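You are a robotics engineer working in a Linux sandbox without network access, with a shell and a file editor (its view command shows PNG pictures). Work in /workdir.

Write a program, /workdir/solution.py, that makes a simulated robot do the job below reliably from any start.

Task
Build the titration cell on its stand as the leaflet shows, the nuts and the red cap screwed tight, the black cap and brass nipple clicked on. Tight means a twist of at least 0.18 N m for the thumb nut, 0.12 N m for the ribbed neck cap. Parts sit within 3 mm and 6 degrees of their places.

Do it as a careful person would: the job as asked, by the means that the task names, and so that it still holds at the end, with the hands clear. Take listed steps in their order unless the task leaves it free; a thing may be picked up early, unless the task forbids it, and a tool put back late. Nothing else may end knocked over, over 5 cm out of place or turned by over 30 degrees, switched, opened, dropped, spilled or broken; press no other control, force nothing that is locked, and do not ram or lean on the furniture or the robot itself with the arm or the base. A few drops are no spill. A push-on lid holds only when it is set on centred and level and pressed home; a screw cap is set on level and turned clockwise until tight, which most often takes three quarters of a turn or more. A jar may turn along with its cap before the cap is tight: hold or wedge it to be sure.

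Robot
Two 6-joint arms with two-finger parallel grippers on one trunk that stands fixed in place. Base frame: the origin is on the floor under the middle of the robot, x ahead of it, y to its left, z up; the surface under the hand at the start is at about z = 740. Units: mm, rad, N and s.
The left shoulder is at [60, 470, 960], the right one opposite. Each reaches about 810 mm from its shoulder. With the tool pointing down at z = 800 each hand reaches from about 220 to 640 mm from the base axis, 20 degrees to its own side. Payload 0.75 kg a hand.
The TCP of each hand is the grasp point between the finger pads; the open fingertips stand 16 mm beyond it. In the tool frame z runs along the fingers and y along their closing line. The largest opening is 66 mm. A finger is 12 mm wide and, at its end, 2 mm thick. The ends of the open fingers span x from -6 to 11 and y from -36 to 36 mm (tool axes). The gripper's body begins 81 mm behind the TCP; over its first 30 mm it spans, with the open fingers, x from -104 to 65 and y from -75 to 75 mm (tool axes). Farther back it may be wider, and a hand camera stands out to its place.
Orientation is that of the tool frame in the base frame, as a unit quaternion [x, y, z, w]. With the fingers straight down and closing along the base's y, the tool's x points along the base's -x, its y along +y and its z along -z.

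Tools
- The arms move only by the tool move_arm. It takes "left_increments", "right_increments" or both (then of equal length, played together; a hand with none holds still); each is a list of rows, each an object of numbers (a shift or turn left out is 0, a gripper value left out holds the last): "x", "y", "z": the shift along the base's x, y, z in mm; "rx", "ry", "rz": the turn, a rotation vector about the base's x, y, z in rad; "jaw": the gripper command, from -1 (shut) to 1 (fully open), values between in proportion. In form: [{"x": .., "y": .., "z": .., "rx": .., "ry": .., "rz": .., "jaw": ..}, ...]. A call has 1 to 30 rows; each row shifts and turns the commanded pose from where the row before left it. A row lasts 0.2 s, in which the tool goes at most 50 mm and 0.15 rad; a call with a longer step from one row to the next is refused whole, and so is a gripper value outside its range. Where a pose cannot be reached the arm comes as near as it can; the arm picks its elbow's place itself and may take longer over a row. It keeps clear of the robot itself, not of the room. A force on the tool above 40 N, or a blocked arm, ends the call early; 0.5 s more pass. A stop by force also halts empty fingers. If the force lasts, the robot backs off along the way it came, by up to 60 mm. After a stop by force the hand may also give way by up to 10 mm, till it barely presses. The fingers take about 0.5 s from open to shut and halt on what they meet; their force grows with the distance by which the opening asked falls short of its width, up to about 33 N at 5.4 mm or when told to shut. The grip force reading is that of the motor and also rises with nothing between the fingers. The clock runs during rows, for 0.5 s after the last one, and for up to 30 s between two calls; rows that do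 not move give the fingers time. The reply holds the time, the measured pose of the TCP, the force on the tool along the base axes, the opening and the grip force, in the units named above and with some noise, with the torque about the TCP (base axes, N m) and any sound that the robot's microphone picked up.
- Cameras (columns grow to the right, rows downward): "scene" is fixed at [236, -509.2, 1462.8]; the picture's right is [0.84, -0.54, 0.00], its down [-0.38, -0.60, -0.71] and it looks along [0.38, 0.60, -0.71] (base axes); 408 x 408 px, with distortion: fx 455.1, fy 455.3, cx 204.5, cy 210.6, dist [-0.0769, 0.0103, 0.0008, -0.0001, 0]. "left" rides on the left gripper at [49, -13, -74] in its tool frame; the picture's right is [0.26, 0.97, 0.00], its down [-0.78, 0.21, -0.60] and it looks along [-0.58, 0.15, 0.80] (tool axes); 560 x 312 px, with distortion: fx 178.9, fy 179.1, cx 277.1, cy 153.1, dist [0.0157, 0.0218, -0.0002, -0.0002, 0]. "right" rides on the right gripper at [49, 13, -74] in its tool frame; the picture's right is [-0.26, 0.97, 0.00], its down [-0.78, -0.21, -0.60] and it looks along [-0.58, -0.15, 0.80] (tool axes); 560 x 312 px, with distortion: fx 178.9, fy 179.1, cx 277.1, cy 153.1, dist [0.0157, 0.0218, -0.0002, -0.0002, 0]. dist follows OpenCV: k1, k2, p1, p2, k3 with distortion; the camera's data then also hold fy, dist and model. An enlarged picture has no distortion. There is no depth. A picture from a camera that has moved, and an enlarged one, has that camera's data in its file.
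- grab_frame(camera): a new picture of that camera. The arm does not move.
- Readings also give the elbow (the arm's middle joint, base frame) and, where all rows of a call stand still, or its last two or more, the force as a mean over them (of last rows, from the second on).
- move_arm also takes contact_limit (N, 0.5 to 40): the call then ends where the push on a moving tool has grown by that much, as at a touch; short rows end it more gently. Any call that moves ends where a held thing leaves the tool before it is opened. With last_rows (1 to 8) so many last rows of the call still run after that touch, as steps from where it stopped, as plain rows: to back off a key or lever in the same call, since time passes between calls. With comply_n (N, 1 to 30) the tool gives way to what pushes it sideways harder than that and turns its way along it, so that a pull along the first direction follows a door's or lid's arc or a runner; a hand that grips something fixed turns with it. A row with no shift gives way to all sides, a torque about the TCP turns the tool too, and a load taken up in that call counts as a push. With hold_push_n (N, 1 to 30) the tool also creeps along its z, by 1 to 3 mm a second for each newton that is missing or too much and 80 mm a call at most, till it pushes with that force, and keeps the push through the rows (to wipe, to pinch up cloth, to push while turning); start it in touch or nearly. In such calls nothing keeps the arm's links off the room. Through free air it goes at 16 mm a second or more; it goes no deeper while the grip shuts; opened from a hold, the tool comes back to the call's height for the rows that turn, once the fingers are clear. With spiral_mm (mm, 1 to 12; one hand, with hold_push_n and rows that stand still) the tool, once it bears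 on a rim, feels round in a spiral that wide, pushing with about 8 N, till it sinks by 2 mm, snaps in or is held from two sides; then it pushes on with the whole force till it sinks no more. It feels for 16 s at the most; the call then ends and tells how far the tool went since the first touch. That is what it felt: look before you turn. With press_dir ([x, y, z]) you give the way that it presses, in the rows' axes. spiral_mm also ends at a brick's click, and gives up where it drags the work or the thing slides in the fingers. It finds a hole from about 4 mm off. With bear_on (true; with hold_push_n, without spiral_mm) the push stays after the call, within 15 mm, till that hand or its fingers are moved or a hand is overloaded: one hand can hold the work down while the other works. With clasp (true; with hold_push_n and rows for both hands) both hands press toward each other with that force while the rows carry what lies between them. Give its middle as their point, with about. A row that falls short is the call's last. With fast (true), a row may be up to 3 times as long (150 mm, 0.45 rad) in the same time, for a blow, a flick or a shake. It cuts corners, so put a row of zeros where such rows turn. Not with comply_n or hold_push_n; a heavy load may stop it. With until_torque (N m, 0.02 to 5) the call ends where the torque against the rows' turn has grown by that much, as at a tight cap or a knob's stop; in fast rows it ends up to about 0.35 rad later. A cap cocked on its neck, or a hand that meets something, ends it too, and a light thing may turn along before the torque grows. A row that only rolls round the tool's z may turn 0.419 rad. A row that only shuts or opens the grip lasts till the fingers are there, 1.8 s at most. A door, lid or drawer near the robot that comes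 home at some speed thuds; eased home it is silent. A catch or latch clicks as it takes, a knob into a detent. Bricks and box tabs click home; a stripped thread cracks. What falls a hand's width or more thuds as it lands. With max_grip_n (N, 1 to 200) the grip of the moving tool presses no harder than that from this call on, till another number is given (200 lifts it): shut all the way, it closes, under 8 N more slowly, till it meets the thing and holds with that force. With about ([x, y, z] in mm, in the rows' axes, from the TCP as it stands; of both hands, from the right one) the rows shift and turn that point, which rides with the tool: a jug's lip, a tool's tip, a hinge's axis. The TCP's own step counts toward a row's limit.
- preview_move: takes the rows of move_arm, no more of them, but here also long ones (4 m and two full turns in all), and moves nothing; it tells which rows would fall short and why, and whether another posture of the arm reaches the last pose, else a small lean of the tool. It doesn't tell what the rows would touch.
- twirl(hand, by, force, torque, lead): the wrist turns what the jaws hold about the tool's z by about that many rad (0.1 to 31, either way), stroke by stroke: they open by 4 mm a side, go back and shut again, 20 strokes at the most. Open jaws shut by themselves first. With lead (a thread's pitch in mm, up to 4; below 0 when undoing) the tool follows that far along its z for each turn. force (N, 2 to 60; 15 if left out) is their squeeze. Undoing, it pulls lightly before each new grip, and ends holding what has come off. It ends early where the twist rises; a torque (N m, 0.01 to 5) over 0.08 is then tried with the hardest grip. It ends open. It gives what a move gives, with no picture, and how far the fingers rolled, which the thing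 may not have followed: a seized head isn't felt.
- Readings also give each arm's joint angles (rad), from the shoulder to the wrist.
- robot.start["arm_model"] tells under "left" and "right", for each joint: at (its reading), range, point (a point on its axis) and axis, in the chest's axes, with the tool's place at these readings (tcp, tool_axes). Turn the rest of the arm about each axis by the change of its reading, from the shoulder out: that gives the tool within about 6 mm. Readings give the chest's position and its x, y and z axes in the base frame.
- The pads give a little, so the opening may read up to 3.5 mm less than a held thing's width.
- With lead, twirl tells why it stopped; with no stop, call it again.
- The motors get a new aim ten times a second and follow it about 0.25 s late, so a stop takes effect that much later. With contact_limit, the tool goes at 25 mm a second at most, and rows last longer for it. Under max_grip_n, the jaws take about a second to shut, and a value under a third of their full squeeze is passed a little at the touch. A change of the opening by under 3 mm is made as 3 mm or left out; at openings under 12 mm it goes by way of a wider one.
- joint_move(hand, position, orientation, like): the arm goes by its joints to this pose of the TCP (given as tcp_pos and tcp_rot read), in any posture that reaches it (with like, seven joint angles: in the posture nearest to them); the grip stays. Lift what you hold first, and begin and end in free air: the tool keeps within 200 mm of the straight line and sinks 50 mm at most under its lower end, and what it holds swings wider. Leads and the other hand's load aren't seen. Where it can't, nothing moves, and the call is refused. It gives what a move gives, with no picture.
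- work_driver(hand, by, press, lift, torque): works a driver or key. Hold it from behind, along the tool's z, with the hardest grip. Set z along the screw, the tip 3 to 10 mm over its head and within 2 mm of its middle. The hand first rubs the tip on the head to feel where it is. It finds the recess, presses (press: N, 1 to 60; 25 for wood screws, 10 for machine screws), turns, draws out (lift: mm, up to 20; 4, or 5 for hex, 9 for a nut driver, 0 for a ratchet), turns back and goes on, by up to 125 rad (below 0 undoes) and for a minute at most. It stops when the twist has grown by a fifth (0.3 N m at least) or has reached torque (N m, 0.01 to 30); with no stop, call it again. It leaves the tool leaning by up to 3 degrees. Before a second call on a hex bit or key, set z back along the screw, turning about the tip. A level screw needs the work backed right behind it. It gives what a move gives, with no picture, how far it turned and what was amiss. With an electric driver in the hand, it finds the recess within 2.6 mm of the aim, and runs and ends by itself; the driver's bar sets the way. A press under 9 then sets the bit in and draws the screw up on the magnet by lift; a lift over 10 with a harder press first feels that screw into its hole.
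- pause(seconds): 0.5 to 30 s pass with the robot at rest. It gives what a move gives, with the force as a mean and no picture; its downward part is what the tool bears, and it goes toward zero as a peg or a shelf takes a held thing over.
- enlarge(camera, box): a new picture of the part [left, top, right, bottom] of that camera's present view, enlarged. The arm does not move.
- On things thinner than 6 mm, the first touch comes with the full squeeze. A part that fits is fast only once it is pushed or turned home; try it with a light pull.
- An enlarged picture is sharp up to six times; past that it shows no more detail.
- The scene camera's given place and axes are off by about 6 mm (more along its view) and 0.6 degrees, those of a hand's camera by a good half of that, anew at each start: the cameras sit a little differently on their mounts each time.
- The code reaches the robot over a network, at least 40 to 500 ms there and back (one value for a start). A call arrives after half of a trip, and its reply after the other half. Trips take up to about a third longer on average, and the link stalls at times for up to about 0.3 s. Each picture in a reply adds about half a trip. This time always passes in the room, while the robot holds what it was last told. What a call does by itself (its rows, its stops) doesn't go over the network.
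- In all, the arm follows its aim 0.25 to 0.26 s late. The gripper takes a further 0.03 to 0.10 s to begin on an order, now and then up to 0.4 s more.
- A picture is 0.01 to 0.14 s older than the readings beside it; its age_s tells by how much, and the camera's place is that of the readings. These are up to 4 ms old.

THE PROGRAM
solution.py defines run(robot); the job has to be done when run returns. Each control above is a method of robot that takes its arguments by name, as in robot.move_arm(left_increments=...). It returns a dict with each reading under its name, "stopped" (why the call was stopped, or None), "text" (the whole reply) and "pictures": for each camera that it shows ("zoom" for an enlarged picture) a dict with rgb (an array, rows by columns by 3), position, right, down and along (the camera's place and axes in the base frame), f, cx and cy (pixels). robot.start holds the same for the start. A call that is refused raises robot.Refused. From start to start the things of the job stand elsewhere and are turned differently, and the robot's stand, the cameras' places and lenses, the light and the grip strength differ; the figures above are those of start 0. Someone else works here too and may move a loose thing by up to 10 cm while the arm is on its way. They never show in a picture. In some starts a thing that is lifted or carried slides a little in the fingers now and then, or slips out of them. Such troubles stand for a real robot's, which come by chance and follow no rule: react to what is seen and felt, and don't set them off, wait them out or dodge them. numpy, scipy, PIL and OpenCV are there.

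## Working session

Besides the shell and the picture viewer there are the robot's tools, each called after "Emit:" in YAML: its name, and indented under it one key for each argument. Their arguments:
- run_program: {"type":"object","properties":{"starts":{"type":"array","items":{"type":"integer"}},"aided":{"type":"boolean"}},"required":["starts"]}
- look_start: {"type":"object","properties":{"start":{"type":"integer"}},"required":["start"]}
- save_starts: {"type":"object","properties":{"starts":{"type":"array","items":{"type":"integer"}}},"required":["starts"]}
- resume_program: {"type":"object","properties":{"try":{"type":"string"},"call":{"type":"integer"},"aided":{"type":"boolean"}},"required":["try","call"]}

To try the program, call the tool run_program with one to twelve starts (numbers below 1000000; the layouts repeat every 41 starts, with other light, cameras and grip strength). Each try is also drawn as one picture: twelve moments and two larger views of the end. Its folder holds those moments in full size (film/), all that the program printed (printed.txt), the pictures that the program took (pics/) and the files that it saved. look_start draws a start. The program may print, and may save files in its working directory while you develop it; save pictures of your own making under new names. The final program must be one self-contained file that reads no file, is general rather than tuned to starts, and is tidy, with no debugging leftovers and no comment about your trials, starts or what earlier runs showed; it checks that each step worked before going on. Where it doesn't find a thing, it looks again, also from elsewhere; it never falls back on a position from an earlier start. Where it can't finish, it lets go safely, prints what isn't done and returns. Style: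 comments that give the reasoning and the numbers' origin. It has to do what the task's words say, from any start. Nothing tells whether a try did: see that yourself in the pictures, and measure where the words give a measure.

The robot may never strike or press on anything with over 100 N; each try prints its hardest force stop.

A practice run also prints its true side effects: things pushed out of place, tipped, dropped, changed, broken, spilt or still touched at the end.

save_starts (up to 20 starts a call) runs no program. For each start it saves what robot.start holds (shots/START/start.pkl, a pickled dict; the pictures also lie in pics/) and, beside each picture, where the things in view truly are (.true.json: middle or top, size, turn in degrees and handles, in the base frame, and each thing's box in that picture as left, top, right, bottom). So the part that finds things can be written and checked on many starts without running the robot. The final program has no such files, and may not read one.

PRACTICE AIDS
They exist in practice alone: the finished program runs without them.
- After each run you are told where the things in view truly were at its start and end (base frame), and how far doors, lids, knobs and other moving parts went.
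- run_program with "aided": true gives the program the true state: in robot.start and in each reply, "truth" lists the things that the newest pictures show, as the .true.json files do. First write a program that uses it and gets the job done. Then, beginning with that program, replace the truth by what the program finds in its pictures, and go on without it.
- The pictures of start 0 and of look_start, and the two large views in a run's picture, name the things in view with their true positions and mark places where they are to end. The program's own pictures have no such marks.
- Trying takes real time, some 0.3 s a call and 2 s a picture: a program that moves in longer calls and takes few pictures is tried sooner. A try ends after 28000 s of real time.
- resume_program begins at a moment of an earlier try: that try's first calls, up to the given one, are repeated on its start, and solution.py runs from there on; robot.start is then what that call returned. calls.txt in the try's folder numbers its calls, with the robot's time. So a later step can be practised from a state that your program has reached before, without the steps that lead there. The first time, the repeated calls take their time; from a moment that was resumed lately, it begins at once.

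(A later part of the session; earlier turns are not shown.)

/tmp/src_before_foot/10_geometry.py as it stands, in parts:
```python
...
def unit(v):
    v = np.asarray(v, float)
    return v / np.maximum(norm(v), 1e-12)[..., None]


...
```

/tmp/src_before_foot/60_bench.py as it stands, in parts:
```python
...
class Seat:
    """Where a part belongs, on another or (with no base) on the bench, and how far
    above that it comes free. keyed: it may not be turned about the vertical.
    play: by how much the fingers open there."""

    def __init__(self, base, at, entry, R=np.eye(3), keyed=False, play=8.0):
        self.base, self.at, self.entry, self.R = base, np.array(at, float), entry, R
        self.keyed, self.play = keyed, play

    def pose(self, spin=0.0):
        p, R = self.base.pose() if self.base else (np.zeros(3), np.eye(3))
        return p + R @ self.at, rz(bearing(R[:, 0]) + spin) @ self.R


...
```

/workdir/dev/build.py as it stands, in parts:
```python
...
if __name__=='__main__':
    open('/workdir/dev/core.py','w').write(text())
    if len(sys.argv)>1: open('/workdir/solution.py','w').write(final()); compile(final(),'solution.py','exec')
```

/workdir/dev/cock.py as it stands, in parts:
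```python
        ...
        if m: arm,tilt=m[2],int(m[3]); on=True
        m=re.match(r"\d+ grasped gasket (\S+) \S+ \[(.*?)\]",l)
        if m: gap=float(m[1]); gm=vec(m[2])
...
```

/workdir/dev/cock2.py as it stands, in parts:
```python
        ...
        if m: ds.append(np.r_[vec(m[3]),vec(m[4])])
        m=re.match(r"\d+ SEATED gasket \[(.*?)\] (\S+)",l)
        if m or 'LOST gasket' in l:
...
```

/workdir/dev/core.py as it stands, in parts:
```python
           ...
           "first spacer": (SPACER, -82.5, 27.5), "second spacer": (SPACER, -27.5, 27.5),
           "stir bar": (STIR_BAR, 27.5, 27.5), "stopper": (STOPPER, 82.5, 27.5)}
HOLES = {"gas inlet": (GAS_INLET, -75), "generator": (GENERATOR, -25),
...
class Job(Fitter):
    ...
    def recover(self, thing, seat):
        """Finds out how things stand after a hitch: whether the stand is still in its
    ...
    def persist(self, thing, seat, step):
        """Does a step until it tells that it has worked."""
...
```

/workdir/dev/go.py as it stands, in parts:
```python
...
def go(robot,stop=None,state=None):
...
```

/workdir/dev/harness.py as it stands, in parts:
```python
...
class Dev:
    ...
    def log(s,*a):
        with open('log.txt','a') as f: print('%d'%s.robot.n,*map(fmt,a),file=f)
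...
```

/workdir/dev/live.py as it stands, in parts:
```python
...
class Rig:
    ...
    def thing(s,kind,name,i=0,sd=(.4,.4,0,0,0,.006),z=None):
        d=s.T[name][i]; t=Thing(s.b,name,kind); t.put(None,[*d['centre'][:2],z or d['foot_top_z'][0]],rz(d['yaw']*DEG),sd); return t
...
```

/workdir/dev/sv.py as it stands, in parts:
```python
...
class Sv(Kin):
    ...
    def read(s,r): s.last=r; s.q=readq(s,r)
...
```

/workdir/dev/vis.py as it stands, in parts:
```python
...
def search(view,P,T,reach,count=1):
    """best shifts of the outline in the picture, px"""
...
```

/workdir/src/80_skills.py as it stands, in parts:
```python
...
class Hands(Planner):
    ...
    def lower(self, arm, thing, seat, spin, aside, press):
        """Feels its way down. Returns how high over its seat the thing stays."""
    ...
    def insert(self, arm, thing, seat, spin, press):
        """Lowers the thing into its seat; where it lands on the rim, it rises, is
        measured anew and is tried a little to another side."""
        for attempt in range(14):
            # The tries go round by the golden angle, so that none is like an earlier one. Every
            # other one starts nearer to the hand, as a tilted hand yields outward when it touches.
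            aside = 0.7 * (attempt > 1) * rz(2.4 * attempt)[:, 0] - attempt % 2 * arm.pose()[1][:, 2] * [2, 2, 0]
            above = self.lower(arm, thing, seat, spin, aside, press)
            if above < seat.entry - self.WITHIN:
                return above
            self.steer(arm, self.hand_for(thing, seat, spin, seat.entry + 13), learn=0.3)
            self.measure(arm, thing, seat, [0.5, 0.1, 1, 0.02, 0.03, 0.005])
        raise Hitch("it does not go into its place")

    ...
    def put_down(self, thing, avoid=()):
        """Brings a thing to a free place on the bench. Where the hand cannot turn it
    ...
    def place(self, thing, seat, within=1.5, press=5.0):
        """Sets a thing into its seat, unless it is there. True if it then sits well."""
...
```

```bash
cd /workdir; cp -r src /tmp/src_110; python3 - <<'EOF'
import re
p='src/60_bench.py'; s=open(p).read()
s=s.replace('''    play: by how much the fingers open there."""

    def __init__(self, base, at, entry, R=np.eye(3), keyed=False, play=8.0):''','''    play: by how much the fingers open there.  past: how far beyond it, as seen from
    the hand, the part is aimed."""

    def __init__(self, base, at, entry, R=np.eye(3), keyed=False, play=8.0, past=0.0):''')
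s=s.replace("self.keyed, self.play = keyed, play","self.keyed, self.play, self.past = keyed, play, past")
open(p,'w').write(s)
p='src/80_skills.py'; s=open(p).read()
s=s.replace('''        for attempt in range(14):
            # The tries''','''        beyond = seat.past * unit((thing.pose()[0] - arm.pose()[0]) * [1, 1, 0])
        for attempt in range(14):
            # The tries''')
s=s.replace("above = self.lower(arm, thing, seat, spin, aside, press)","above = self.lower(arm, thing, seat, spin, beyond + aside, press)")
open(p,'w').write(s)
EOF
grep -n "def unit" -A4 src/10_geometry.py; python3 dev/build.py
cat > solution.py <<'EOF'
import sys; sys.path.insert(0,'/workdir/dev')
from go import *
def run(robot):
    g = go(robot, 'stir bar'); g.stop = None
    gasket, cup = g.named['gasket'], g.named['cup']
    order = [1.0, -1.0, 2.0, 1.0, 2.0, -1.0, 1.0, 2.0, 1.0]
    try:
        for i, past in enumerate(order):
            seat = Seat(cup, (0, 0, 75), 10.5, past=past)
            g.log('TRIAL', past)
            try:
                ok = g.place(gasket, seat)
            except Hitch as h:
                ok = 'hitch'
                g.recover(gasket, seat)
            g.log('RESULT', past, ok); print(past, ok, end='; ')
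            g.persist(gasket, seat, lambda: g.put_down(gasket) or True)
    except Exception as e:
        print('FAILED', repr(e))
EOF
```

```text
44:def unit(v):
45-    v = np.asarray(v, float)
46-    return v / np.maximum(norm(v), 1e-12)[..., None]
47-
48-
```

Emit:
run_program:
  starts: [2024,248,1004,227,178,93,135,98]
  aided: true

```text
start 2024: the program ran to its end; ended at 934 s after 490 calls; force stops 0; side effects: none; picture: runs/118_start2024/film.png
truly, at the start (base frame, mm): cell stand middle [441.0, 78.0, 813.0], turned -87.0 degrees; cell cup middle [631.0, 237.0, 777.0], turned -86.0 degrees; cell gasket middle [389.0, 232.0, 745.0], turned -93.0 degrees; cell head middle [396.0, 368.0, 754.0], turned -98.0 degrees; spacer middle [383.0, -81.0, 784.0], turned -70.0 degrees; spacer middle [402.0, -133.0, 784.0], turned -70.0 degrees; small stir bar middle [421.0, -184.0, 756.0], turned -70.0 degrees; joint sleeve middle [331.0, -101.0, 754.0], turned -70.0 degrees; joint sleeve middle [351.0, -152.0, 754.0], turned -70.0 degrees; joint sleeve middle [370.0, -204.0, 754.0], turned -70.0 degrees; septum plug middle [389.0, -255.0, 751.0], turned -70.0 degrees; generator electrode middle [610.0, -72.0, 806.0], turned -70.0 degrees; indicator electrode middle [645.0, -165.0, 810.0], turned -70.0 degrees; gas inlet middle [593.0, -25.0, 807.0], turned -70.0 degrees; bead tube middle [627.0, -119.0, 848.0], turned -70.0 degrees; vent stopper middle [441.0, -236.0, 754.0], turned -70.0 degrees
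truly, at the end (base frame, mm): cell stand middle [400.0, 96.0, 813.0], turned -93.0 degrees; cell cup middle [578.0, 257.0, 777.0], turned -121.0 degrees; cell gasket middle [398.0, 89.0, 794.0], turned -109.0 degrees; cell head middle [396.0, 368.0, 754.0], turned -98.0 degrees; spacer middle [403.0, 150.0, 820.0], turned -53.0 degrees; spacer middle [397.0, 42.0, 820.0], turned -98.0 degrees; joint sleeve middle [332.0, -101.0, 754.0], turned -69.0 degrees; joint sleeve middle [351.0, -152.0, 754.0], turned -69.0 degrees; joint sleeve middle [371.0, -203.0, 754.0], turned -69.0 degrees; septum plug middle [390.0, -255.0, 751.0], turned -69.0 degrees; generator electrode middle [610.0, -72.0, 806.0], turned -70.0 degrees; indicator electrode middle [645.0, -165.0, 810.0], turned -70.0 degrees; gas inlet middle [593.0, -25.0, 807.0], turned -70.0 degrees; bead tube middle [627.0, -119.0, 848.0], turned -70.0 degrees; vent stopper middle [441.0, -236.0, 754.0], turned -69.0 degrees; thumb nut middle [518.0, 324.0, 748.0], turned -126.0 degrees
stopped after stir bar
1.0 hitch; FAILED Trouble('the gasket is nowhere to be seen')

start 248: the program ran to its end; ended at 1031 s after 666 calls; force stops 0; side effects: none; picture: runs/118_start248/film.png
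truly, at the start (base frame, mm): cell stand middle [524.0, 77.0, 813.0], turned -78.0 degrees; cell cup middle [625.0, 241.0, 777.0], turned -68.0 degrees; cell gasket middle [369.0, 151.0, 745.0], turned -77.0 degrees; cell head middle [458.0, 390.0, 754.0], turned -64.0 degrees; spacer middle [443.0, -90.0, 784.0], turned -63.0 degrees; spacer middle [468.0, -139.0, 784.0], turned -63.0 degrees; small stir bar middle [493.0, -188.0, 756.0], turned -63.0 degrees; joint sleeve middle [394.0, -115.0, 754.0], turned -63.0 degrees; joint sleeve middle [419.0, -164.0, 754.0], turned -63.0 degrees; joint sleeve middle [444.0, -213.0, 754.0], turned -63.0 degrees; septum plug middle [469.0, -262.0, 751.0], turned -63.0 degrees; generator electrode middle [638.0, -130.0, 806.0], turned -75.0 degrees; indicator electrode middle [663.0, -227.0, 810.0], turned -75.0 degrees; gas inlet middle [626.0, -82.0, 807.0], turned -75.0 degrees; bead tube middle [651.0, -179.0, 848.0], turned -75.0 degrees; vent stopper middle [518.0, -237.0, 754.0], turned -63.0 degrees
truly, at the end (base frame, mm): cell stand middle [400.0, 107.0, 813.0], turned -80.0 degrees; cell cup middle [287.0, 483.0, 773.0], turned 4.0 degrees; cell gasket middle [399.0, 105.0, 795.0], turned 65.0 degrees; cell head middle [458.0, 390.0, 754.0], turned -64.0 degrees; spacer middle [391.0, 161.0, 820.0], turned -11.0 degrees; spacer middle [410.0, 53.0, 820.0], turned -21.0 degrees; small stir bar middle [374.0, 276.0, 744.0], turned 35.0 degrees; joint sleeve middle [393.0, -116.0, 754.0], turned -64.0 degrees; joint sleeve middle [418.0, -165.0, 754.0], turned -64.0 degrees; joint sleeve middle [443.0, -214.0, 754.0], turned -63.0 degrees; septum plug middle [467.0, -263.0, 751.0], turned -63.0 degrees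; generator electrode middle [638.0, -130.0, 806.0], turned -75.0 degrees; indicator electrode middle [663.0, -227.0, 810.0], turned -75.0 degrees; gas inlet middle [626.0, -82.0, 807.0], turned -75.0 degrees; bead tube middle [651.0, -179.0, 848.0], turned -75.0 degrees; vent stopper middle [516.0, -239.0, 754.0], turned -65.0 degrees
stopped after stir bar
1.0 True; -1.0 False; 2.0 True; 1.0 True; FAILED Trouble('the gasket is nowhere to be seen')

start 1004: the program ran to its end; ended at 1278 s after 863 calls; force stops 1, the hardest at 41 N; side effects: none; picture: runs/118_start1004/film.png
truly, at the start (base frame, mm): cell stand middle [463.0, 87.0, 813.0], turned -66.0 degrees; cell cup middle [619.0, 177.0, 777.0], turned -116.0 degrees; cell gasket middle [426.0, 238.0, 745.0], turned -90.0 degrees; cell head middle [431.0, 405.0, 754.0], turned -102.0 degrees; spacer middle [546.0, -122.0, 784.0], turned -116.0 degrees; spacer middle [522.0, -171.0, 784.0], turned -116.0 degrees; small stir bar middle [498.0, -220.0, 756.0], turned -116.0 degrees; joint sleeve middle [497.0, -97.0, 754.0], turned -116.0 degrees; joint sleeve middle [473.0, -147.0, 754.0], turned -116.0 degrees; joint sleeve middle [448.0, -196.0, 754.0], turned -116.0 degrees; septum plug middle [424.0, -245.0, 751.0], turned -116.0 degrees; generator electrode middle [659.0, -161.0, 806.0], turned -98.0 degrees; indicator electrode middle [644.0, -260.0, 810.0], turned -98.0 degrees; gas inlet middle [666.0, -111.0, 807.0], turned -98.0 degrees; bead tube middle [652.0, -210.0, 848.0], turned -98.0 degrees; vent stopper middle [473.0, -270.0, 754.0], turned -116.0 degrees
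truly, at the end (base frame, mm): cell stand middle [375.0, -5.0, 813.0], turned -57.0 degrees; cell cup middle [331.0, -140.0, 772.0], turned 138.0 degrees; cell gasket middle [288.0, -203.0, 745.0], turned 95.0 degrees; cell head middle [431.0, 405.0, 754.0], turned -102.0 degrees; spacer middle [345.0, 41.0, 820.0], turned -92.0 degrees; spacer middle [406.0, -51.0, 820.0], turned -99.0 degrees; small stir bar middle [350.0, -118.0, 756.0], turned -140.0 degrees; joint sleeve middle [497.0, -98.0, 754.0], turned -116.0 degrees; joint sleeve middle [472.0, -147.0, 754.0], turned -116.0 degrees; joint sleeve middle [448.0, -197.0, 754.0], turned -116.0 degrees; septum plug middle [423.0, -246.0, 751.0], turned -116.0 degrees; generator electrode middle [659.0, -161.0, 806.0], turned -98.0 degrees; indicator electrode middle [644.0, -260.0, 810.0], turned -98.0 degrees; gas inlet middle [666.0, -111.0, 807.0], turned -98.0 degrees; bead tube middle [652.0, -210.0, 848.0], turned -98.0 degrees; vent stopper middle [472.0, -270.0, 754.0], turned -116.0 degrees
stopped after stir bar
1.0 True; -1.0 True; 2.0 False; 1.0 True; 2.0 hitch; -1.0 False; 1.0 True; 2.0 hitch; 1.0 True;

start 227: the program ran to its end; ended at 961 s after 592 calls; force stops 0; side effects: tc bar on the floor; picture: runs/118_start227/film.png
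truly, at the start (base frame, mm): cell stand middle [449.0, 61.0, 813.0], turned -95.0 degrees; cell cup middle [640.0, 166.0, 777.0], turned -98.0 degrees; cell gasket middle [417.0, 233.0, 745.0], turned -58.0 degrees; cell head middle [439.0, 380.0, 754.0], turned -108.0 degrees; spacer middle [499.0, -70.0, 784.0], turned -76.0 degrees; spacer middle [512.0, -123.0, 784.0], turned -76.0 degrees; small stir bar middle [525.0, -177.0, 756.0], turned -76.0 degrees; joint sleeve middle [446.0, -83.0, 754.0], turned -76.0 degrees; joint sleeve middle [459.0, -136.0, 754.0], turned -76.0 degrees; joint sleeve middle [472.0, -190.0, 754.0], turned -76.0 degrees; septum plug middle [485.0, -243.0, 751.0], turned -76.0 degrees; generator electrode middle [638.0, -58.0, 806.0], turned -74.0 degrees; indicator electrode middle [665.0, -155.0, 810.0], turned -74.0 degrees; gas inlet middle [624.0, -10.0, 807.0], turned -74.0 degrees; bead tube middle [651.0, -107.0, 848.0], turned -74.0 degrees; vent stopper middle [538.0, -230.0, 754.0], turned -76.0 degrees
truly, at the end (base frame, mm): cell stand middle [413.0, 92.0, 813.0], turned -108.0 degrees; cell cup middle [289.0, 407.0, 773.0], turned -106.0 degrees; cell gasket middle [412.0, 91.0, 795.0], turned -116.0 degrees; cell head middle [439.0, 380.0, 754.0], turned -108.0 degrees; spacer middle [430.0, 144.0, 820.0], turned -110.0 degrees; spacer middle [397.0, 40.0, 820.0], turned -52.0 degrees; small stir bar middle [169.0, 272.0, 4.0], turned 3.0 degrees; joint sleeve middle [445.0, -83.0, 754.0], turned -77.0 degrees; joint sleeve middle [458.0, -137.0, 754.0], turned -77.0 degrees; joint sleeve middle [470.0, -190.0, 754.0], turned -77.0 degrees; septum plug middle [483.0, -244.0, 751.0], turned -77.0 degrees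; generator electrode middle [638.0, -58.0, 806.0], turned -74.0 degrees; indicator electrode middle [665.0, -155.0, 810.0], turned -74.0 degrees; gas inlet middle [624.0, -10.0, 807.0], turned -74.0 degrees; bead tube middle [651.0, -107.0, 848.0], turned -74.0 degrees; vent stopper middle [536.0, -231.0, 754.0], turned -77.0 degrees
stopped after stir bar
1.0 True; -1.0 False; 2.0 True; FAILED Trouble('the gasket is nowhere to be seen')

start 178: the program ran to its end; ended at 1055 s after 535 calls; force stops 6, the hardest at 43 N; side effects: none; picture: runs/118_start178/film.png
truly, at the start (base frame, mm): cell stand middle [472.0, 69.0, 813.0], turned -114.0 degrees; cell cup middle [653.0, 122.0, 777.0], turned -54.0 degrees; cell gasket middle [474.0, 234.0, 745.0], turned -83.0 degrees; cell head middle [422.0, 389.0, 754.0], turned -111.0 degrees; spacer middle [551.0, -109.0, 784.0], turned -90.0 degrees; spacer middle [552.0, -164.0, 784.0], turned -90.0 degrees; joint sleeve middle [496.0, -109.0, 754.0], turned -90.0 degrees; joint sleeve middle [497.0, -164.0, 754.0], turned -90.0 degrees; joint sleeve middle [497.0, -219.0, 754.0], turned -90.0 degrees; septum plug middle [497.0, -274.0, 751.0], turned -90.0 degrees; generator electrode middle [651.0, -110.0, 806.0], turned -83.0 degrees; indicator electrode middle [664.0, -209.0, 810.0], turned -83.0 degrees; gas inlet middle [645.0, -60.0, 807.0], turned -83.0 degrees; bead tube middle [657.0, -159.0, 848.0], turned -83.0 degrees; vent stopper middle [552.0, -274.0, 754.0], turned -90.0 degrees; thumb nut middle [664.0, 272.0, 748.0], turned -121.0 degrees
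truly, at the end (base frame, mm): cell stand middle [412.0, 97.0, 813.0], turned -118.0 degrees; cell cup middle [291.0, 221.0, 777.0], turned -65.0 degrees; cell gasket middle [291.0, 221.0, 814.0], turned -83.0 degrees; cell head middle [422.0, 389.0, 754.0], turned -111.0 degrees; spacer middle [438.0, 146.0, 820.0], turned -35.0 degrees; spacer middle [387.0, 48.0, 820.0], turned -51.0 degrees; joint sleeve middle [496.0, -108.0, 754.0], turned -90.0 degrees; joint sleeve middle [497.0, -163.0, 754.0], turned -89.0 degrees; joint sleeve middle [497.0, -218.0, 754.0], turned -89.0 degrees; septum plug middle [498.0, -274.0, 751.0], turned -89.0 degrees; generator electrode middle [651.0, -110.0, 806.0], turned -83.0 degrees; indicator electrode middle [664.0, -209.0, 810.0], turned -83.0 degrees; gas inlet middle [645.0, -60.0, 807.0], turned -83.0 degrees; bead tube middle [657.0, -159.0, 848.0], turned -83.0 degrees; vent stopper middle [553.0, -273.0, 754.0], turned -89.0 degrees; thumb nut middle [664.0, 272.0, 748.0], turned -121.0 degrees
stopped after stir bar
1.0 True; -1.0 True; FAILED Trouble('the gasket is nowhere to be seen')

start 93: the program ran to its end; ended at 1277 s after 801 calls; force stops 1, the hardest at 40 N; side effects: none; picture: runs/118_start93/film.png
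truly, at the start (base frame, mm): cell stand middle [497.0, 56.0, 813.0], turned -99.0 degrees; cell cup middle [644.0, 266.0, 777.0], turned -92.0 degrees; cell gasket middle [504.0, 211.0, 745.0], turned -91.0 degrees; cell head middle [350.0, 315.0, 754.0], turned -84.0 degrees; spacer middle [428.0, -89.0, 784.0], turned -64.0 degrees; spacer middle [452.0, -139.0, 784.0], turned -64.0 degrees; small stir bar middle [477.0, -188.0, 756.0], turned -64.0 degrees; joint sleeve middle [379.0, -114.0, 754.0], turned -64.0 degrees; joint sleeve middle [403.0, -163.0, 754.0], turned -64.0 degrees; joint sleeve middle [427.0, -212.0, 754.0], turned -64.0 degrees; septum plug middle [452.0, -262.0, 751.0], turned -64.0 degrees; generator electrode middle [659.0, -172.0, 806.0], turned -96.0 degrees; indicator electrode middle [649.0, -271.0, 810.0], turned -96.0 degrees; gas inlet middle [664.0, -122.0, 807.0], turned -96.0 degrees; bead tube middle [654.0, -222.0, 848.0], turned -96.0 degrees; vent stopper middle [501.0, -237.0, 754.0], turned -64.0 degrees
truly, at the end (base frame, mm): cell stand middle [414.0, 93.0, 813.0], turned -101.0 degrees; cell cup middle [428.0, 289.0, 772.0], turned 139.0 degrees; cell gasket middle [415.0, 92.0, 795.0], turned -113.0 degrees; cell head middle [350.0, 315.0, 754.0], turned -85.0 degrees; spacer middle [424.0, 147.0, 820.0], turned -10.0 degrees; spacer middle [404.0, 40.0, 820.0], turned -10.0 degrees; joint sleeve middle [379.0, -114.0, 754.0], turned -64.0 degrees; joint sleeve middle [403.0, -163.0, 754.0], turned -64.0 degrees; joint sleeve middle [428.0, -213.0, 754.0], turned -64.0 degrees; septum plug middle [452.0, -262.0, 751.0], turned -64.0 degrees; generator electrode middle [659.0, -172.0, 806.0], turned -96.0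 degrees; indicator electrode middle [649.0, -271.0, 810.0], turned -96.0 degrees; gas inlet middle [664.0, -122.0, 807.0], turned -96.0 degrees; bead tube middle [654.0, -222.0, 848.0], turned -96.0 degrees; vent stopper middle [501.0, -238.0, 754.0], turned -64.0 degrees; thumb nut middle [571.0, 328.0, 748.0], turned -63.0 degrees
stopped after stir bar
1.0 True; -1.0 True; 2.0 False; 1.0 True; 2.0 False; -1.0 True; FAILED Trouble('the gasket is nowhere to be seen')

start 135: the program ran to its end; ended at 973 s after 537 calls; force stops 1, the hardest at 43 N; side effects: none; picture: runs/118_start135/film.png
truly, at the start (base frame, mm): cell stand middle [527.0, 90.0, 813.0], turned -96.0 degrees; cell cup middle [665.0, 119.0, 777.0], turned -78.0 degrees; cell gasket middle [374.0, 184.0, 745.0], turned -88.0 degrees; cell head middle [404.0, 375.0, 754.0], turned -64.0 degrees; spacer middle [479.0, -100.0, 784.0], turned -67.0 degrees; spacer middle [500.0, -151.0, 784.0], turned -67.0 degrees; small stir bar middle [522.0, -201.0, 756.0], turned -67.0 degrees; joint sleeve middle [428.0, -121.0, 754.0], turned -67.0 degrees; joint sleeve middle [450.0, -172.0, 754.0], turned -67.0 degrees; joint sleeve middle [471.0, -223.0, 754.0], turned -67.0 degrees; septum plug middle [492.0, -273.0, 751.0], turned -67.0 degrees; generator electrode middle [663.0, -113.0, 806.0], turned -90.0 degrees; indicator electrode middle [664.0, -213.0, 810.0], turned -90.0 degrees; gas inlet middle [663.0, -63.0, 807.0], turned -90.0 degrees; bead tube middle [664.0, -163.0, 848.0], turned -90.0 degrees; vent stopper middle [543.0, -252.0, 754.0], turned -67.0 degrees
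truly, at the end (base frame, mm): cell stand middle [384.0, 28.0, 813.0], turned -108.0 degrees; cell cup middle [333.0, 312.0, 772.0], turned 45.0 degrees; cell gasket middle [383.0, 29.0, 794.0], turned -91.0 degrees; cell head middle [404.0, 375.0, 754.0], turned -64.0 degrees; spacer middle [401.0, 80.0, 820.0], turned -25.0 degrees; spacer middle [368.0, -24.0, 820.0], turned -49.0 degrees; small stir bar middle [330.0, 309.0, 747.0], turned 44.0 degrees; joint sleeve middle [428.0, -122.0, 754.0], turned -67.0 degrees; joint sleeve middle [450.0, -173.0, 754.0], turned -67.0 degrees; joint sleeve middle [471.0, -223.0, 754.0], turned -67.0 degrees; septum plug middle [493.0, -274.0, 751.0], turned -67.0 degrees; generator electrode middle [663.0, -113.0, 806.0], turned -90.0 degrees; indicator electrode middle [664.0, -213.0, 810.0], turned -90.0 degrees; gas inlet middle [663.0, -63.0, 807.0], turned -90.0 degrees; bead tube middle [664.0, -163.0, 848.0], turned -90.0 degrees; vent stopper middle [544.0, -252.0, 754.0], turned -66.0 degrees
stopped after stir bar
1.0 True; FAILED Trouble('the gasket is nowhere to be seen')

start 98: the program ran to its end; ended at 1445 s after 767 calls; force stops 2, the hardest at 53 N; side effects: none; picture: runs/118_start98/film.png
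truly, at the start (base frame, mm): cell stand middle [492.0, 90.0, 813.0], turned -107.0 degrees; cell cup middle [641.0, 249.0, 777.0], turned -97.0 degrees; cell gasket middle [445.0, 234.0, 745.0], turned -92.0 degrees; cell head middle [442.0, 372.0, 754.0], turned -120.0 degrees; spacer middle [543.0, -54.0, 784.0], turned -89.0 degrees; spacer middle [544.0, -109.0, 784.0], turned -89.0 degrees; small stir bar middle [545.0, -164.0, 756.0], turned -89.0 degrees; joint sleeve middle [488.0, -56.0, 754.0], turned -89.0 degrees; joint sleeve middle [489.0, -111.0, 754.0], turned -89.0 degrees; joint sleeve middle [490.0, -166.0, 754.0], turned -89.0 degrees; septum plug middle [492.0, -221.0, 751.0], turned -89.0 degrees; generator electrode middle [665.0, -141.0, 806.0], turned -99.0 degrees; indicator electrode middle [649.0, -240.0, 810.0], turned -99.0 degrees; gas inlet middle [672.0, -92.0, 807.0], turned -99.0 degrees; bead tube middle [657.0, -190.0, 848.0], turned -99.0 degrees; vent stopper middle [547.0, -219.0, 754.0], turned -89.0 degrees
truly, at the end (base frame, mm): cell stand middle [375.0, 71.0, 813.0], turned -108.0 degrees; cell cup middle [240.0, 342.0, 772.0], turned 149.0 degrees; cell gasket middle [374.0, 72.0, 795.0], turned 42.0 degrees; cell head middle [442.0, 372.0, 754.0], turned -120.0 degrees; spacer middle [392.0, 123.0, 820.0], turned -40.0 degrees; spacer middle [358.0, 19.0, 820.0], turned -69.0 degrees; small stir bar middle [244.0, 341.0, 747.0], turned 149.0 degrees; joint sleeve middle [487.0, -56.0, 754.0], turned -88.0 degrees; joint sleeve middle [489.0, -111.0, 754.0], turned -88.0 degrees; joint sleeve middle [490.0, -166.0, 754.0], turned -88.0 degrees; septum plug middle [492.0, -221.0, 751.0], turned -88.0 degrees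; generator electrode middle [665.0, -141.0, 806.0], turned -99.0 degrees; indicator electrode middle [649.0, -240.0, 810.0], turned -99.0 degrees; gas inlet middle [672.0, -92.0, 807.0], turned -99.0 degrees; bead tube middle [657.0, -190.0, 848.0], turned -99.0 degrees; vent stopper middle [547.0, -219.0, 754.0], turned -88.0 degrees
stopped after stir bar
1.0 True; FAILED Trouble('the gasket is nowhere to be seen')
```

```bash
cd /workdir; cp /tmp/final_110.py solution.py; for s in 2024 248 1004 227 178 93 135 98; do echo "== $s"; awk '/TRIAL/{p=1} p' runs/118_start$s/log.txt | grep -E "TRIAL|RESULT|SEATED gasket|grasped|lifted|LOST" | grep -v "lifted" | head -42 | sed -E 's/ +/ /g; s/grasped gasket/G/; s/ 7.20//; s/SEATED gasket/S/' | awk '/TRIAL/{printf "\n"} {printf "%s | ", $0}' | cut -c1-330; echo; done
```

```text
== 2024

263 TRIAL 1.00 | 274 G 5.70 [-1.4 0.5 -2.3] [ 0.8 -0.4 2.1] | 299 RESULT 1.00 hitch | 310 G 5.90 [-1.4 1.8 -4. ] [-1.6 2.3 1.9] | 
325 TRIAL -1.00 | 334 G 5.50 [ 0.5 -0.2 0. ] [-7.6 1. 1.4] | 

== 248

281 TRIAL 1.00 | 291 G 6.10 [ 0.4 -0.2 0.6] [-3.9 1.9 3.3] | 313 S [ 0.5 -1.2 0.4] 0.16 | 313 RESULT 1.00 True | 324 G 6.30 [-0.4 0.2 1.1] [ 2.2 -2. -0.2] | 
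340 TRIAL -1.00 | 350 G 6.90 [-0.8 0. -1.1] [-0.1 -0.4 3. ] | 369 S [0.3 1.2 2.4] 3.92 | 369 RESULT -1.00 False | 379 G 6.90 [ 0.6 -1.2 0.7] [-4.5 5.4 -0.2] | 
396 TRIAL 2.00 | 405 G 6.10 [-0.4 0.1 -0. ] [ 0.8 -0.4 2.7] | 423 S [1. 0. 0.6] 0.14 | 423 RESULT 2.00 True | 434 G 6.90 [ 0.9 0.8 -0.5] [ 0.5 -0.1 2.5] | 
451 TRIAL 1.00 | 461 G 6.50 [ 0.7 0.1 -0.8] [ 0.5 -0.1 2.7] | 482 S [ 0.1 -0.3 0.5] 0.18 | 482 RESULT 1.00 True | 492 G 6.10 [-1.1 0.4 -1.9] [-1.3 1.4 1.7] | 
509 TRIAL 2.00 | 519 G 6.90 [-0.6 0.6 -1. ] [ 0.3 -0.5 4. ] | 

== 1004

292 TRIAL 1.00 | 303 G 5.60 [-0.1 -1.3 -0.4] [-0.4 0.4 1.5] | 321 S [0.3 0.7 0.2] 0.27 | 321 RESULT 1.00 True | 332 G 6.80 [ 0.2 1.2 -0.7] [-0.6 -0.2 3.5] | 
353 TRIAL -1.00 | 363 G 6.50 [-0.3 -0.5 -0.9] [0.8 0.8 2. ] | 382 S [-0.7 0.7 0.1] 0.08 | 382 RESULT -1.00 True | 392 G 6.70 [ 0.1 -0.1 -0.8] [1.4 1.9 6.7] | 
409 TRIAL 2.00 | 419 G 6.50 [ 0.3 -0.2 -0.9] [1.5 1. 6.2] | 437 S [1.2 0.8 2. ] 3.61 | 437 RESULT 2.00 False | 447 G 6.70 [-0.4 0.5 0.6] [ 4. 6.3 -0.3] | 
464 TRIAL 1.00 | 475 G 6.20 [-1.2 -0.9 -0.7] [-2.6 -2.3 0.8] | 495 S [ 0.3 -0.5 0.2] 0.12 | 495 RESULT 1.00 True | 507 G 5.60 [-0.3 0.6 -3.7] [ 1.4 -1.4 2.1] | 
524 TRIAL 2.00 | 535 G 6.10 [ 1. -0.5 0.2] [-1.2 1.7 1.8] | 561 RESULT 2.00 hitch | 572 G 7.00 [-0.6 -0.8 -1.1] [2. 3.1 8.7] | 
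589 TRIAL -1.00 | 599 G 7.00 [-0.1 -0.7 -2. ] [0.4 0.9 1.8] | 618 S [-0.2 -3. 2.3] 6.90 | 618 RESULT -1.00 False | 630 G 7.00 [-0.2 0.1 0.6] [-4.8 6.9 -0.7] | 
648 TRIAL 1.00 | 658 G 6.20 [-0.1 -0.7 0.5] [-5.2 4.7 2.6] | 683 S [0.3 0. 0.6] 0.20 | 683 RESULT 1.00 True | 694 G 6.70 [-0.2 -0.2 1.1] [ 4.8 7.9 -0. ] | 
710 TRIAL 2.00 | 719 G 6.40 [1.4 1.6 0.3] [-2.2 -2.5 2. ] | 745 RESULT 2.00 hitch | 756 G 5.30 [ 0.7 8.3 -22.2] [-2.6 -3.5 0.7] | 
773 TRIAL 1.00 | 782 G 7.00 [-0.3 0.1 0.1] [ 0.4 0.2 11.8] | 802 S [0.9 0.3 0.4] 0.07 | 802 RESULT 1.00 True | 

== 227

257 TRIAL 1.00 | 268 G 6.70 [-1. 0.5 -0.5] [ 1.2 -0.4 3. ] | 288 S [-0.2 0.2 0.4] 0.08 | 288 RESULT 1.00 True | 298 G 6.70 [-0.4 -0.7 0.4] [ 1. -1.4 7. ] | 
314 TRIAL -1.00 | 324 G 6.80 [-1.2 1.5 -1. ] [-0.3 -0.2 1.5] | 343 S [ 0.8 -0.9 2.4] 3.92 | 343 RESULT -1.00 False | 355 G 6.80 [-0.2 0.2 -1.5] [ 1. -0.9 1.9] | 
370 TRIAL 2.00 | 379 G 6.70 [ 0.5 1.8 -2.8] [-0.2 0.3 6.1] | 399 S [ 0.7 -0.3 0.5] 0.05 | 399 RESULT 2.00 True | 409 G 5.90 [-0.8 -0.2 -0.5] [ 1.5 -1. 3.2] | 
424 TRIAL 1.00 | 434 G 6.80 [-1.2 0.9 -2.7] [ 2.3 -4.2 8.6] | 

== 178

275 TRIAL 1.00 | 286 G 6.40 [-0.7 0.2 -1.1] [-0.2 0.1 1.6] | 305 S [ 0.5 -0.9 0.6] 0.08 | 305 RESULT 1.00 True | 316 G 6.40 [ 0. 0.5 -0.1] [ 5.5 -5.5 -0.1] | 
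332 TRIAL -1.00 | 342 G 5.80 [ 0.5 0.4 -1.2] [-2.1 2.3 1.8] | 362 S [ 0. -0.5 0.7] 0.16 | 362 RESULT -1.00 True | 373 G 5.80 [-0.6 0.6 -1.3] [-2.7 2.4 1.1] | 380 LOST gasket the left arm was stopped on its way | 385 LOST gasket the left arm was stopped on its way | 390 LOST gasket the left arm was stopped on its way | 397 LOST g

== 93

285 TRIAL 1.00 | 297 G 6.10 [-0.4 0.7 -1.2] [-1.1 1. 3.2] | 316 S [0.2 0.4 0.4] 0.12 | 316 RESULT 1.00 True | 327 G 6.10 [-0.6 -0.1 -1.4] [ 1.7 -1.5 4.6] | 
342 TRIAL -1.00 | 352 G 5.40 [ 0.2 0.1 -0.8] [1.6 0.9 3.9] | 370 S [-0.1 0.9 0.5] 0.06 | 370 RESULT -1.00 True | 381 G 5.80 [-0.5 -0.3 -1.1] [ 1.4 -2.7 6.3] | 
396 TRIAL 2.00 | 405 G 5.40 [-0.7 0.4 -0.5] [ 1.7 -0.2 1.7] | 423 S [-0.3 -1.5 1.9] 3.88 | 423 RESULT 2.00 False | 434 G 6.10 [-2.2 1.6 -1.3] [-1. 2.2 0.7] | 
450 TRIAL 1.00 | 461 G 5.40 [-0.8 0. -0.5] [1. 0.4 1.7] | 481 S [-0.3 -1.5 0.3] 0.13 | 481 RESULT 1.00 True | 492 G 5.40 [-0.4 0.6 0.1] [-3.7 3.2 0.2] | 
507 TRIAL 2.00 | 516 G 5.80 [-0.5 0.1 0.2] [ 0.9 -0.3 4.2] | 533 S [ 0.1 -1. 1.8] 3.67 | 533 RESULT 2.00 False | 543 G 6.10 [0.6 0.8 0.1] [ 0.8 -1.2 1.6] | 
559 TRIAL -1.00 | 568 G 6.50 [2.6 0.2 0.4] [-4. -0.2 1.9] | 586 S [-0.7 -0.1 0.4] 0.05 | 586 RESULT -1.00 True | 597 G 6.80 [-0.1 -0.2 -2. ] [ 0.9 -0.4 3.3] | 604 LOST gasket the left arm was stopped on its way | 
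621 TRIAL 1.00 | 633 G 5.80 [ 7.5 -13.5 -20.1] [-3.5 -1.2 2.1] | 

== 135

306 TRIAL 1.00 | 317 G 6.80 [ 0.8 -0.5 -0.4] [ 1.5 -1.2 1.2] | 336 S [-0.4 -1. 0.3] 0.17 | 336 RESULT 1.00 True | 346 G 6.80 [-0.4 0.4 0.2] [0.8 0.7 3. ] | 353 LOST gasket the left arm was stopped on its way | 
368 TRIAL -1.00 | 378 G 6.50 [ 0.1 -0.4 0.1] [-2.5 3. 1. ] | 

== 98

271 TRIAL 1.00 | 283 G 6.50 [-2.2 1.2 -1.1] [ 0.4 -0.4 2.2] | 304 S [-0.5 -0.5 0.5] 0.14 | 304 RESULT 1.00 True | 316 G 6.50 [ 0.2 0.6 -2.3] [-0.3 0.5 3.1] | 321 LOST gasket the left arm was stopped on its way | 342 LOST gasket it is not where it was | 388 LOST gasket it is not where it was | 443 G 8.10 [ -6.4 6.3 -23.6] [-0.2 -
567 TRIAL -1.00 | 578 G 7.30 [-13.3 8.9 -19.3] [ 1.2 -0.1 3.6] | 607 G 5.50 [ -7.3 -13.9 -19. ] [2.1 0.4 2.4] | 
```

```bash
cd /workdir; awk '/TRIAL/{p=1} p' runs/118_start2024/log.txt | grep -v "TEXT stops" | head -52 | tail -36 | cut -c1-150
```

```text
283    sink 6.5 [-0.   0.1 -0.7] [-1.4  1.   0.8]
284    sink 3.5 [ 0.8 -0.8  0.5] [ 5.2 -6.4 -1. ]
285    lower 12.0 14.1 [ 0.1 -0.6  2.1] [-2.3  3.   0.1]
286    lower 10.0 10.1 [ 0.2 -1.   0.1] [-4.4  4.7 -0.2]
287    lower 8.0 8.3 [ 0.9 -1.   0.4] [ 1.4 -0.9  2. ]
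288    lower 6.0 6.3 [ 0.9 -1.2  0.3] [-0.8  0.8  3.7]
289    lower 4.0 5.8 [ 1.3 -0.9  1.8] [ 1.  -1.5  7.7]
292.191 right gasket 0.34 0.64 0.62 [395 228  98] d [ 0.   0.6 -1.1] [5.5 1.4 0. ] 0.68s
295.192 left stand 0.61 0.53 0.60 0.38 [298  75  55  30] d [ 0.3 -0.9 -0.1] [-0.   0.  -0.1] 0.73s
295 SAVED lost call 295
297.193 left gasket 0.62 [207] d [ 0.9 -2.6 -5. ] [ 8.7  1.1 -0. ] 0.08s
297.194 left gasket 0.40 [209] d [-2.6  1.4 -2.9] [-0.   8.8 -0. ] 0.09s
297.195 left gasket 0.32 [195] d [-0.  -0.6 -6.3] [ 2.   2.2 -0. ] 0.06s
297.196 left gasket 0.30 [204] d [-0.5  1.9 -6.2] [ 7.5 -3.1  0. ] 0.10s
297.197 left gasket 0.32 [207] d [ 2.3  4.1 -5.2] [ 3.6 -7.   0. ] 0.17s
297.198 left gasket 0.63 [208] d [-0.1 -2.2 -5. ] [  1.7 -11.4  -0. ] 0.16s
297.199 left gasket 0.62 [207] d [ 1.  -1.5 -4.9] [-5.6  1.  -0. ] 0.09s
297.200 left gasket 0.29 [204] d [ 0.8  1.6 -6.6] [-0.9  0.6  0. ] 0.07s
297.201 left gasket 0.29 [189] d [-1.3  3.8 -9.4] [-1.5 -4.2  0. ] 0.07s
297.202 left gasket 0.30 [187] d [  0.1   3.4 -10.9] [ 0.1 -5.2  0. ] 0.06s
297.203 left gasket 0.23 [210] d [ 0.5  1.1 -4.6] [ 0.9 -3.3  0. ] 0.07s
297.204 left gasket 0.26 [210] d [-0.3 -2.3  2.3] [-0.7 -6.6 -0. ] 0.10s
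297.205 left gasket 0.34 [209] d [ 1.4 -0.5 -5.8] [-9.7  2.1  0. ] 0.10s
297.206 left gasket 0.62 [207] d [ 1.1 -2.8  1.3] [ 8.6  1.  -0. ] 0.08s
297.207 left gasket 0.62 [207] d [ 0.9 -2.7 -4.5] [ 8.7  1.1 -0. ] 0.07s
297.208 left gasket 0.63 [208] d [-0.1 -2.2 -5. ] [  1.7 -11.4  -0. ] 0.09s
299.209 left gasket 0.63 [187] d [-0.1  0.4 -0.4] [ 0.1 -0.   0. ] 0.22s
299 RESULT 1.00 hitch
301.210 left gasket 0.63 [214] d [-0.   0.   0.2] [-0.2  0.  -0. ] 0.09s
303.211 left gasket 0.62 [202] d [-0.2  0.3 -0.1] [-0.1 -0.1 -0.1] 0.10s
304    sink 12.0 [0.6 0.1 0.4] [ 0.9 -1.   3. ]
305    sink 7.0 [0.2 0.2 1.2] [0.6 0.2 1.1]
306    sink 3.0 [ 0.8 -0.   0.8] [ 1.6 -1.4  2.4]
310 grasped gasket 5.90 7.20 [-1.4  1.8 -4. ] [-1.6  2.3  1.9]
311 lifted 5.90 [-0.5  0.4 -4.6]
314.212 left gasket 0.21 [184] d [-0.1  0.6  5.5] [-0.4  1.1  0.1] 0.13s
```

```bash
cd /workdir; python3 - <<'EOF'
import re,glob
out=[]
for f in sorted(glob.glob('runs/118_*/log.txt')):
    T=open(f).read()
    for blk in T.split(' TRIAL ')[1:]:
        past=float(blk.split()[0]); m=re.search(r'RESULT \S+ (\S+)',blk)
        if not m: continue
        b=blk[:m.start()]
        g=re.findall(r'grasped gasket (\S+) \S+ \[(.*?)\]',b)
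        low=re.findall(r'lower (\S+) (\S+) \[(.*?)\] \[(.*?)\]',b)
        out.append((past,m[1],f.split('/')[1][9:],g[-1][1].split()[-1] if g else '',' '.join('%s(%s)'%(l[1],l[3].split()[-1]) for l in low[-6:])))
for o in sorted(out): print(*o)
EOF
python3 dev/cock.py 43 >/dev/null; python3 - <<'EOF'
import re,glob,numpy as np
E=[]
for f in sorted(glob.glob('/workdir/runs/*/log.txt')):
    n=int(f.split('/')[3][:3])
    if not 64<=n<=109: continue
    T=open(f).read()
    for blk in T.split('SAVED gasket_over')[1:]:
        m=re.search(r'SEATED gasket \[(.*?)\] (\S+)|LOST gasket',blk)
        if not m: continue
        low=re.findall(r'lower (\S+) (\S+) \[',blk[:m.start()])
        if low: E.append((float(low[-1][1]),m[2] is not None and float(m[2])<2.5))
E=np.array(E); print(len(E),np.sort(E[E[:,1]>0,0])[::-1][:25],np.sort(E[E[:,1]==0,0])[::-1])
EOF
```

```text
-1.0 False 1004 -2. 11.1(0.9) 7.3(0.9) 6.7(3.3) 6.2(2.8) 4.0(13.5)
-1.0 False 227 -1. 10.1(1.6) 8.5(1.8) 5.6(2.5) 4.5(0.1) 2.3(7.7)
-1.0 False 248 -1.1 10.7(-0.5) 8.9(2.4) 5.3(-1.3) 2.6(2.8) 2.1(9.6)
-1.0 True 1004 -0.9 7.8(1.1) 8.1(-0.4) 3.6(0.9) 4.3(-0.5) 3.0(10.1)
-1.0 True 178 -1.2 11.6(1.2) 9.6(1.2) 6.4(1.7) 4.1(1.9) 2.4(6.) 2.6(10.4)
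-1.0 True 93 -0.8 9.2(-1.2) 9.1(1.2) 3.6(3.4) 2.5(-0.8) 2.3(9.3)
-1.0 True 93 0.4 11.0(2.3) 8.0(2.2) 6.4(-0.7) 3.3(1.1) 1.8(7.8)
1.0 True 1004 -0.4 10.8(0.8) 5.6(0.9) 5.5(0.9) 3.9(4.5) 1.3(12.4)
1.0 True 1004 -0.7 12.6(2.4) 8.4(1.6) 7.6(-1.4) 4.2(1.3) 2.9(2.9) 3.1(8.8)
1.0 True 1004 0.1 13.8(0.1) 11.0(-0.1) 6.2(-0.1) 5.6(-1.7) 2.7(1.2) 2.1(5.4)
1.0 True 1004 0.5 10.3(0.) 4.6(0.5) 7.1(-1.1) 4.8(4.1) 4.3(5.1) 1.4(10.8)
1.0 True 135 -0.4 10.3(-1.2) 7.6(0.9) 4.3(1.6) 2.1(-1.) 1.8(7.5)
1.0 True 178 -1.1 11.7(1.2) 8.2(1.3) 6.6(1.9) 3.9(1.7) 2.1(8.6)
1.0 True 227 -0.5 10.0(1.3) 9.4(0.9) 4.8(4.5) 4.4(1.3) 4.1(3.5) 1.3(9.)
1.0 True 248 -0.8 9.8(0.2) 7.7(1.6) 6.0(1.4) 3.5(1.) 2.3(3.9) 2.0(8.7)
1.0 True 248 0.6 8.0(2.4) 6.4(1.) 4.2(3.7) 2.0(1.8) 0.9(4.7) 0.8(9.8)
1.0 True 93 -0.5 11.6(2.1) 9.1(2.1) 5.7(2.1) 3.1(1.8) 2.1(6.5) 2.1(10.8)
1.0 True 93 -1.2 11.7(1.5) 9.4(2.4) 6.3(2.5) 3.2(1.3) 3.0(9.9)
1.0 True 98 -1.1 7.9(2.3) 6.3(2.1) 4.3(2.8) 3.0(5.3) 2.8(6.7) 2.6(11.)
1.0 hitch 2024 -2.3 14.1(0.1) 10.1(-0.2) 8.3(2.) 6.3(3.7) 5.8(7.7)
2.0 False 1004 -0.9 13.7(0.3) 12.3(1.3) 8.7(2.1) 8.3(-0.1) 5.4(9.5)
2.0 False 93 -0.5 9.2(1.6) 5.1(1.5) 4.7(0.4) 4.2(9.1)
2.0 False 93 0.2 11.2(1.2) 7.9(1.) 6.3(2.5) 4.8(8.6)
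2.0 True 227 -2.8 12.1(1.1) 11.0(2.3) 7.4(1.7) 4.9(6.4) 4.2(0.6) 3.7(11.6)
2.0 True 248 -0. 10.8(1.9) 8.3(1.1) 5.3(1.3) 4.5(8.8)
2.0 hitch 1004 0.2 14.9(-0.3) 7.4(-1.3) 6.2(-1.5) 6.4(0.2) 6.7(-0.1) 6.7(2.)
2.0 hitch 1004 0.3 11.2(-0.9) 11.4(-1.6) 6.8(1.2) 7.1(-0.6) 7.2(1.2) 7.0(13.5)
89 [6.8 4.9 4.7 4.5 4.3 4.2 4.1 4.1 4.1 3.6 3.6 3.6 3.2 3.1 3.1 3.1 3.  3.
 2.9 2.8 2.8 2.7 2.7 2.6 2.5] [4.3 3.8 2.9 2.9 2.8 2.7 2.6 2.3 2.  1.9 1.7 1.1 0.7]
```

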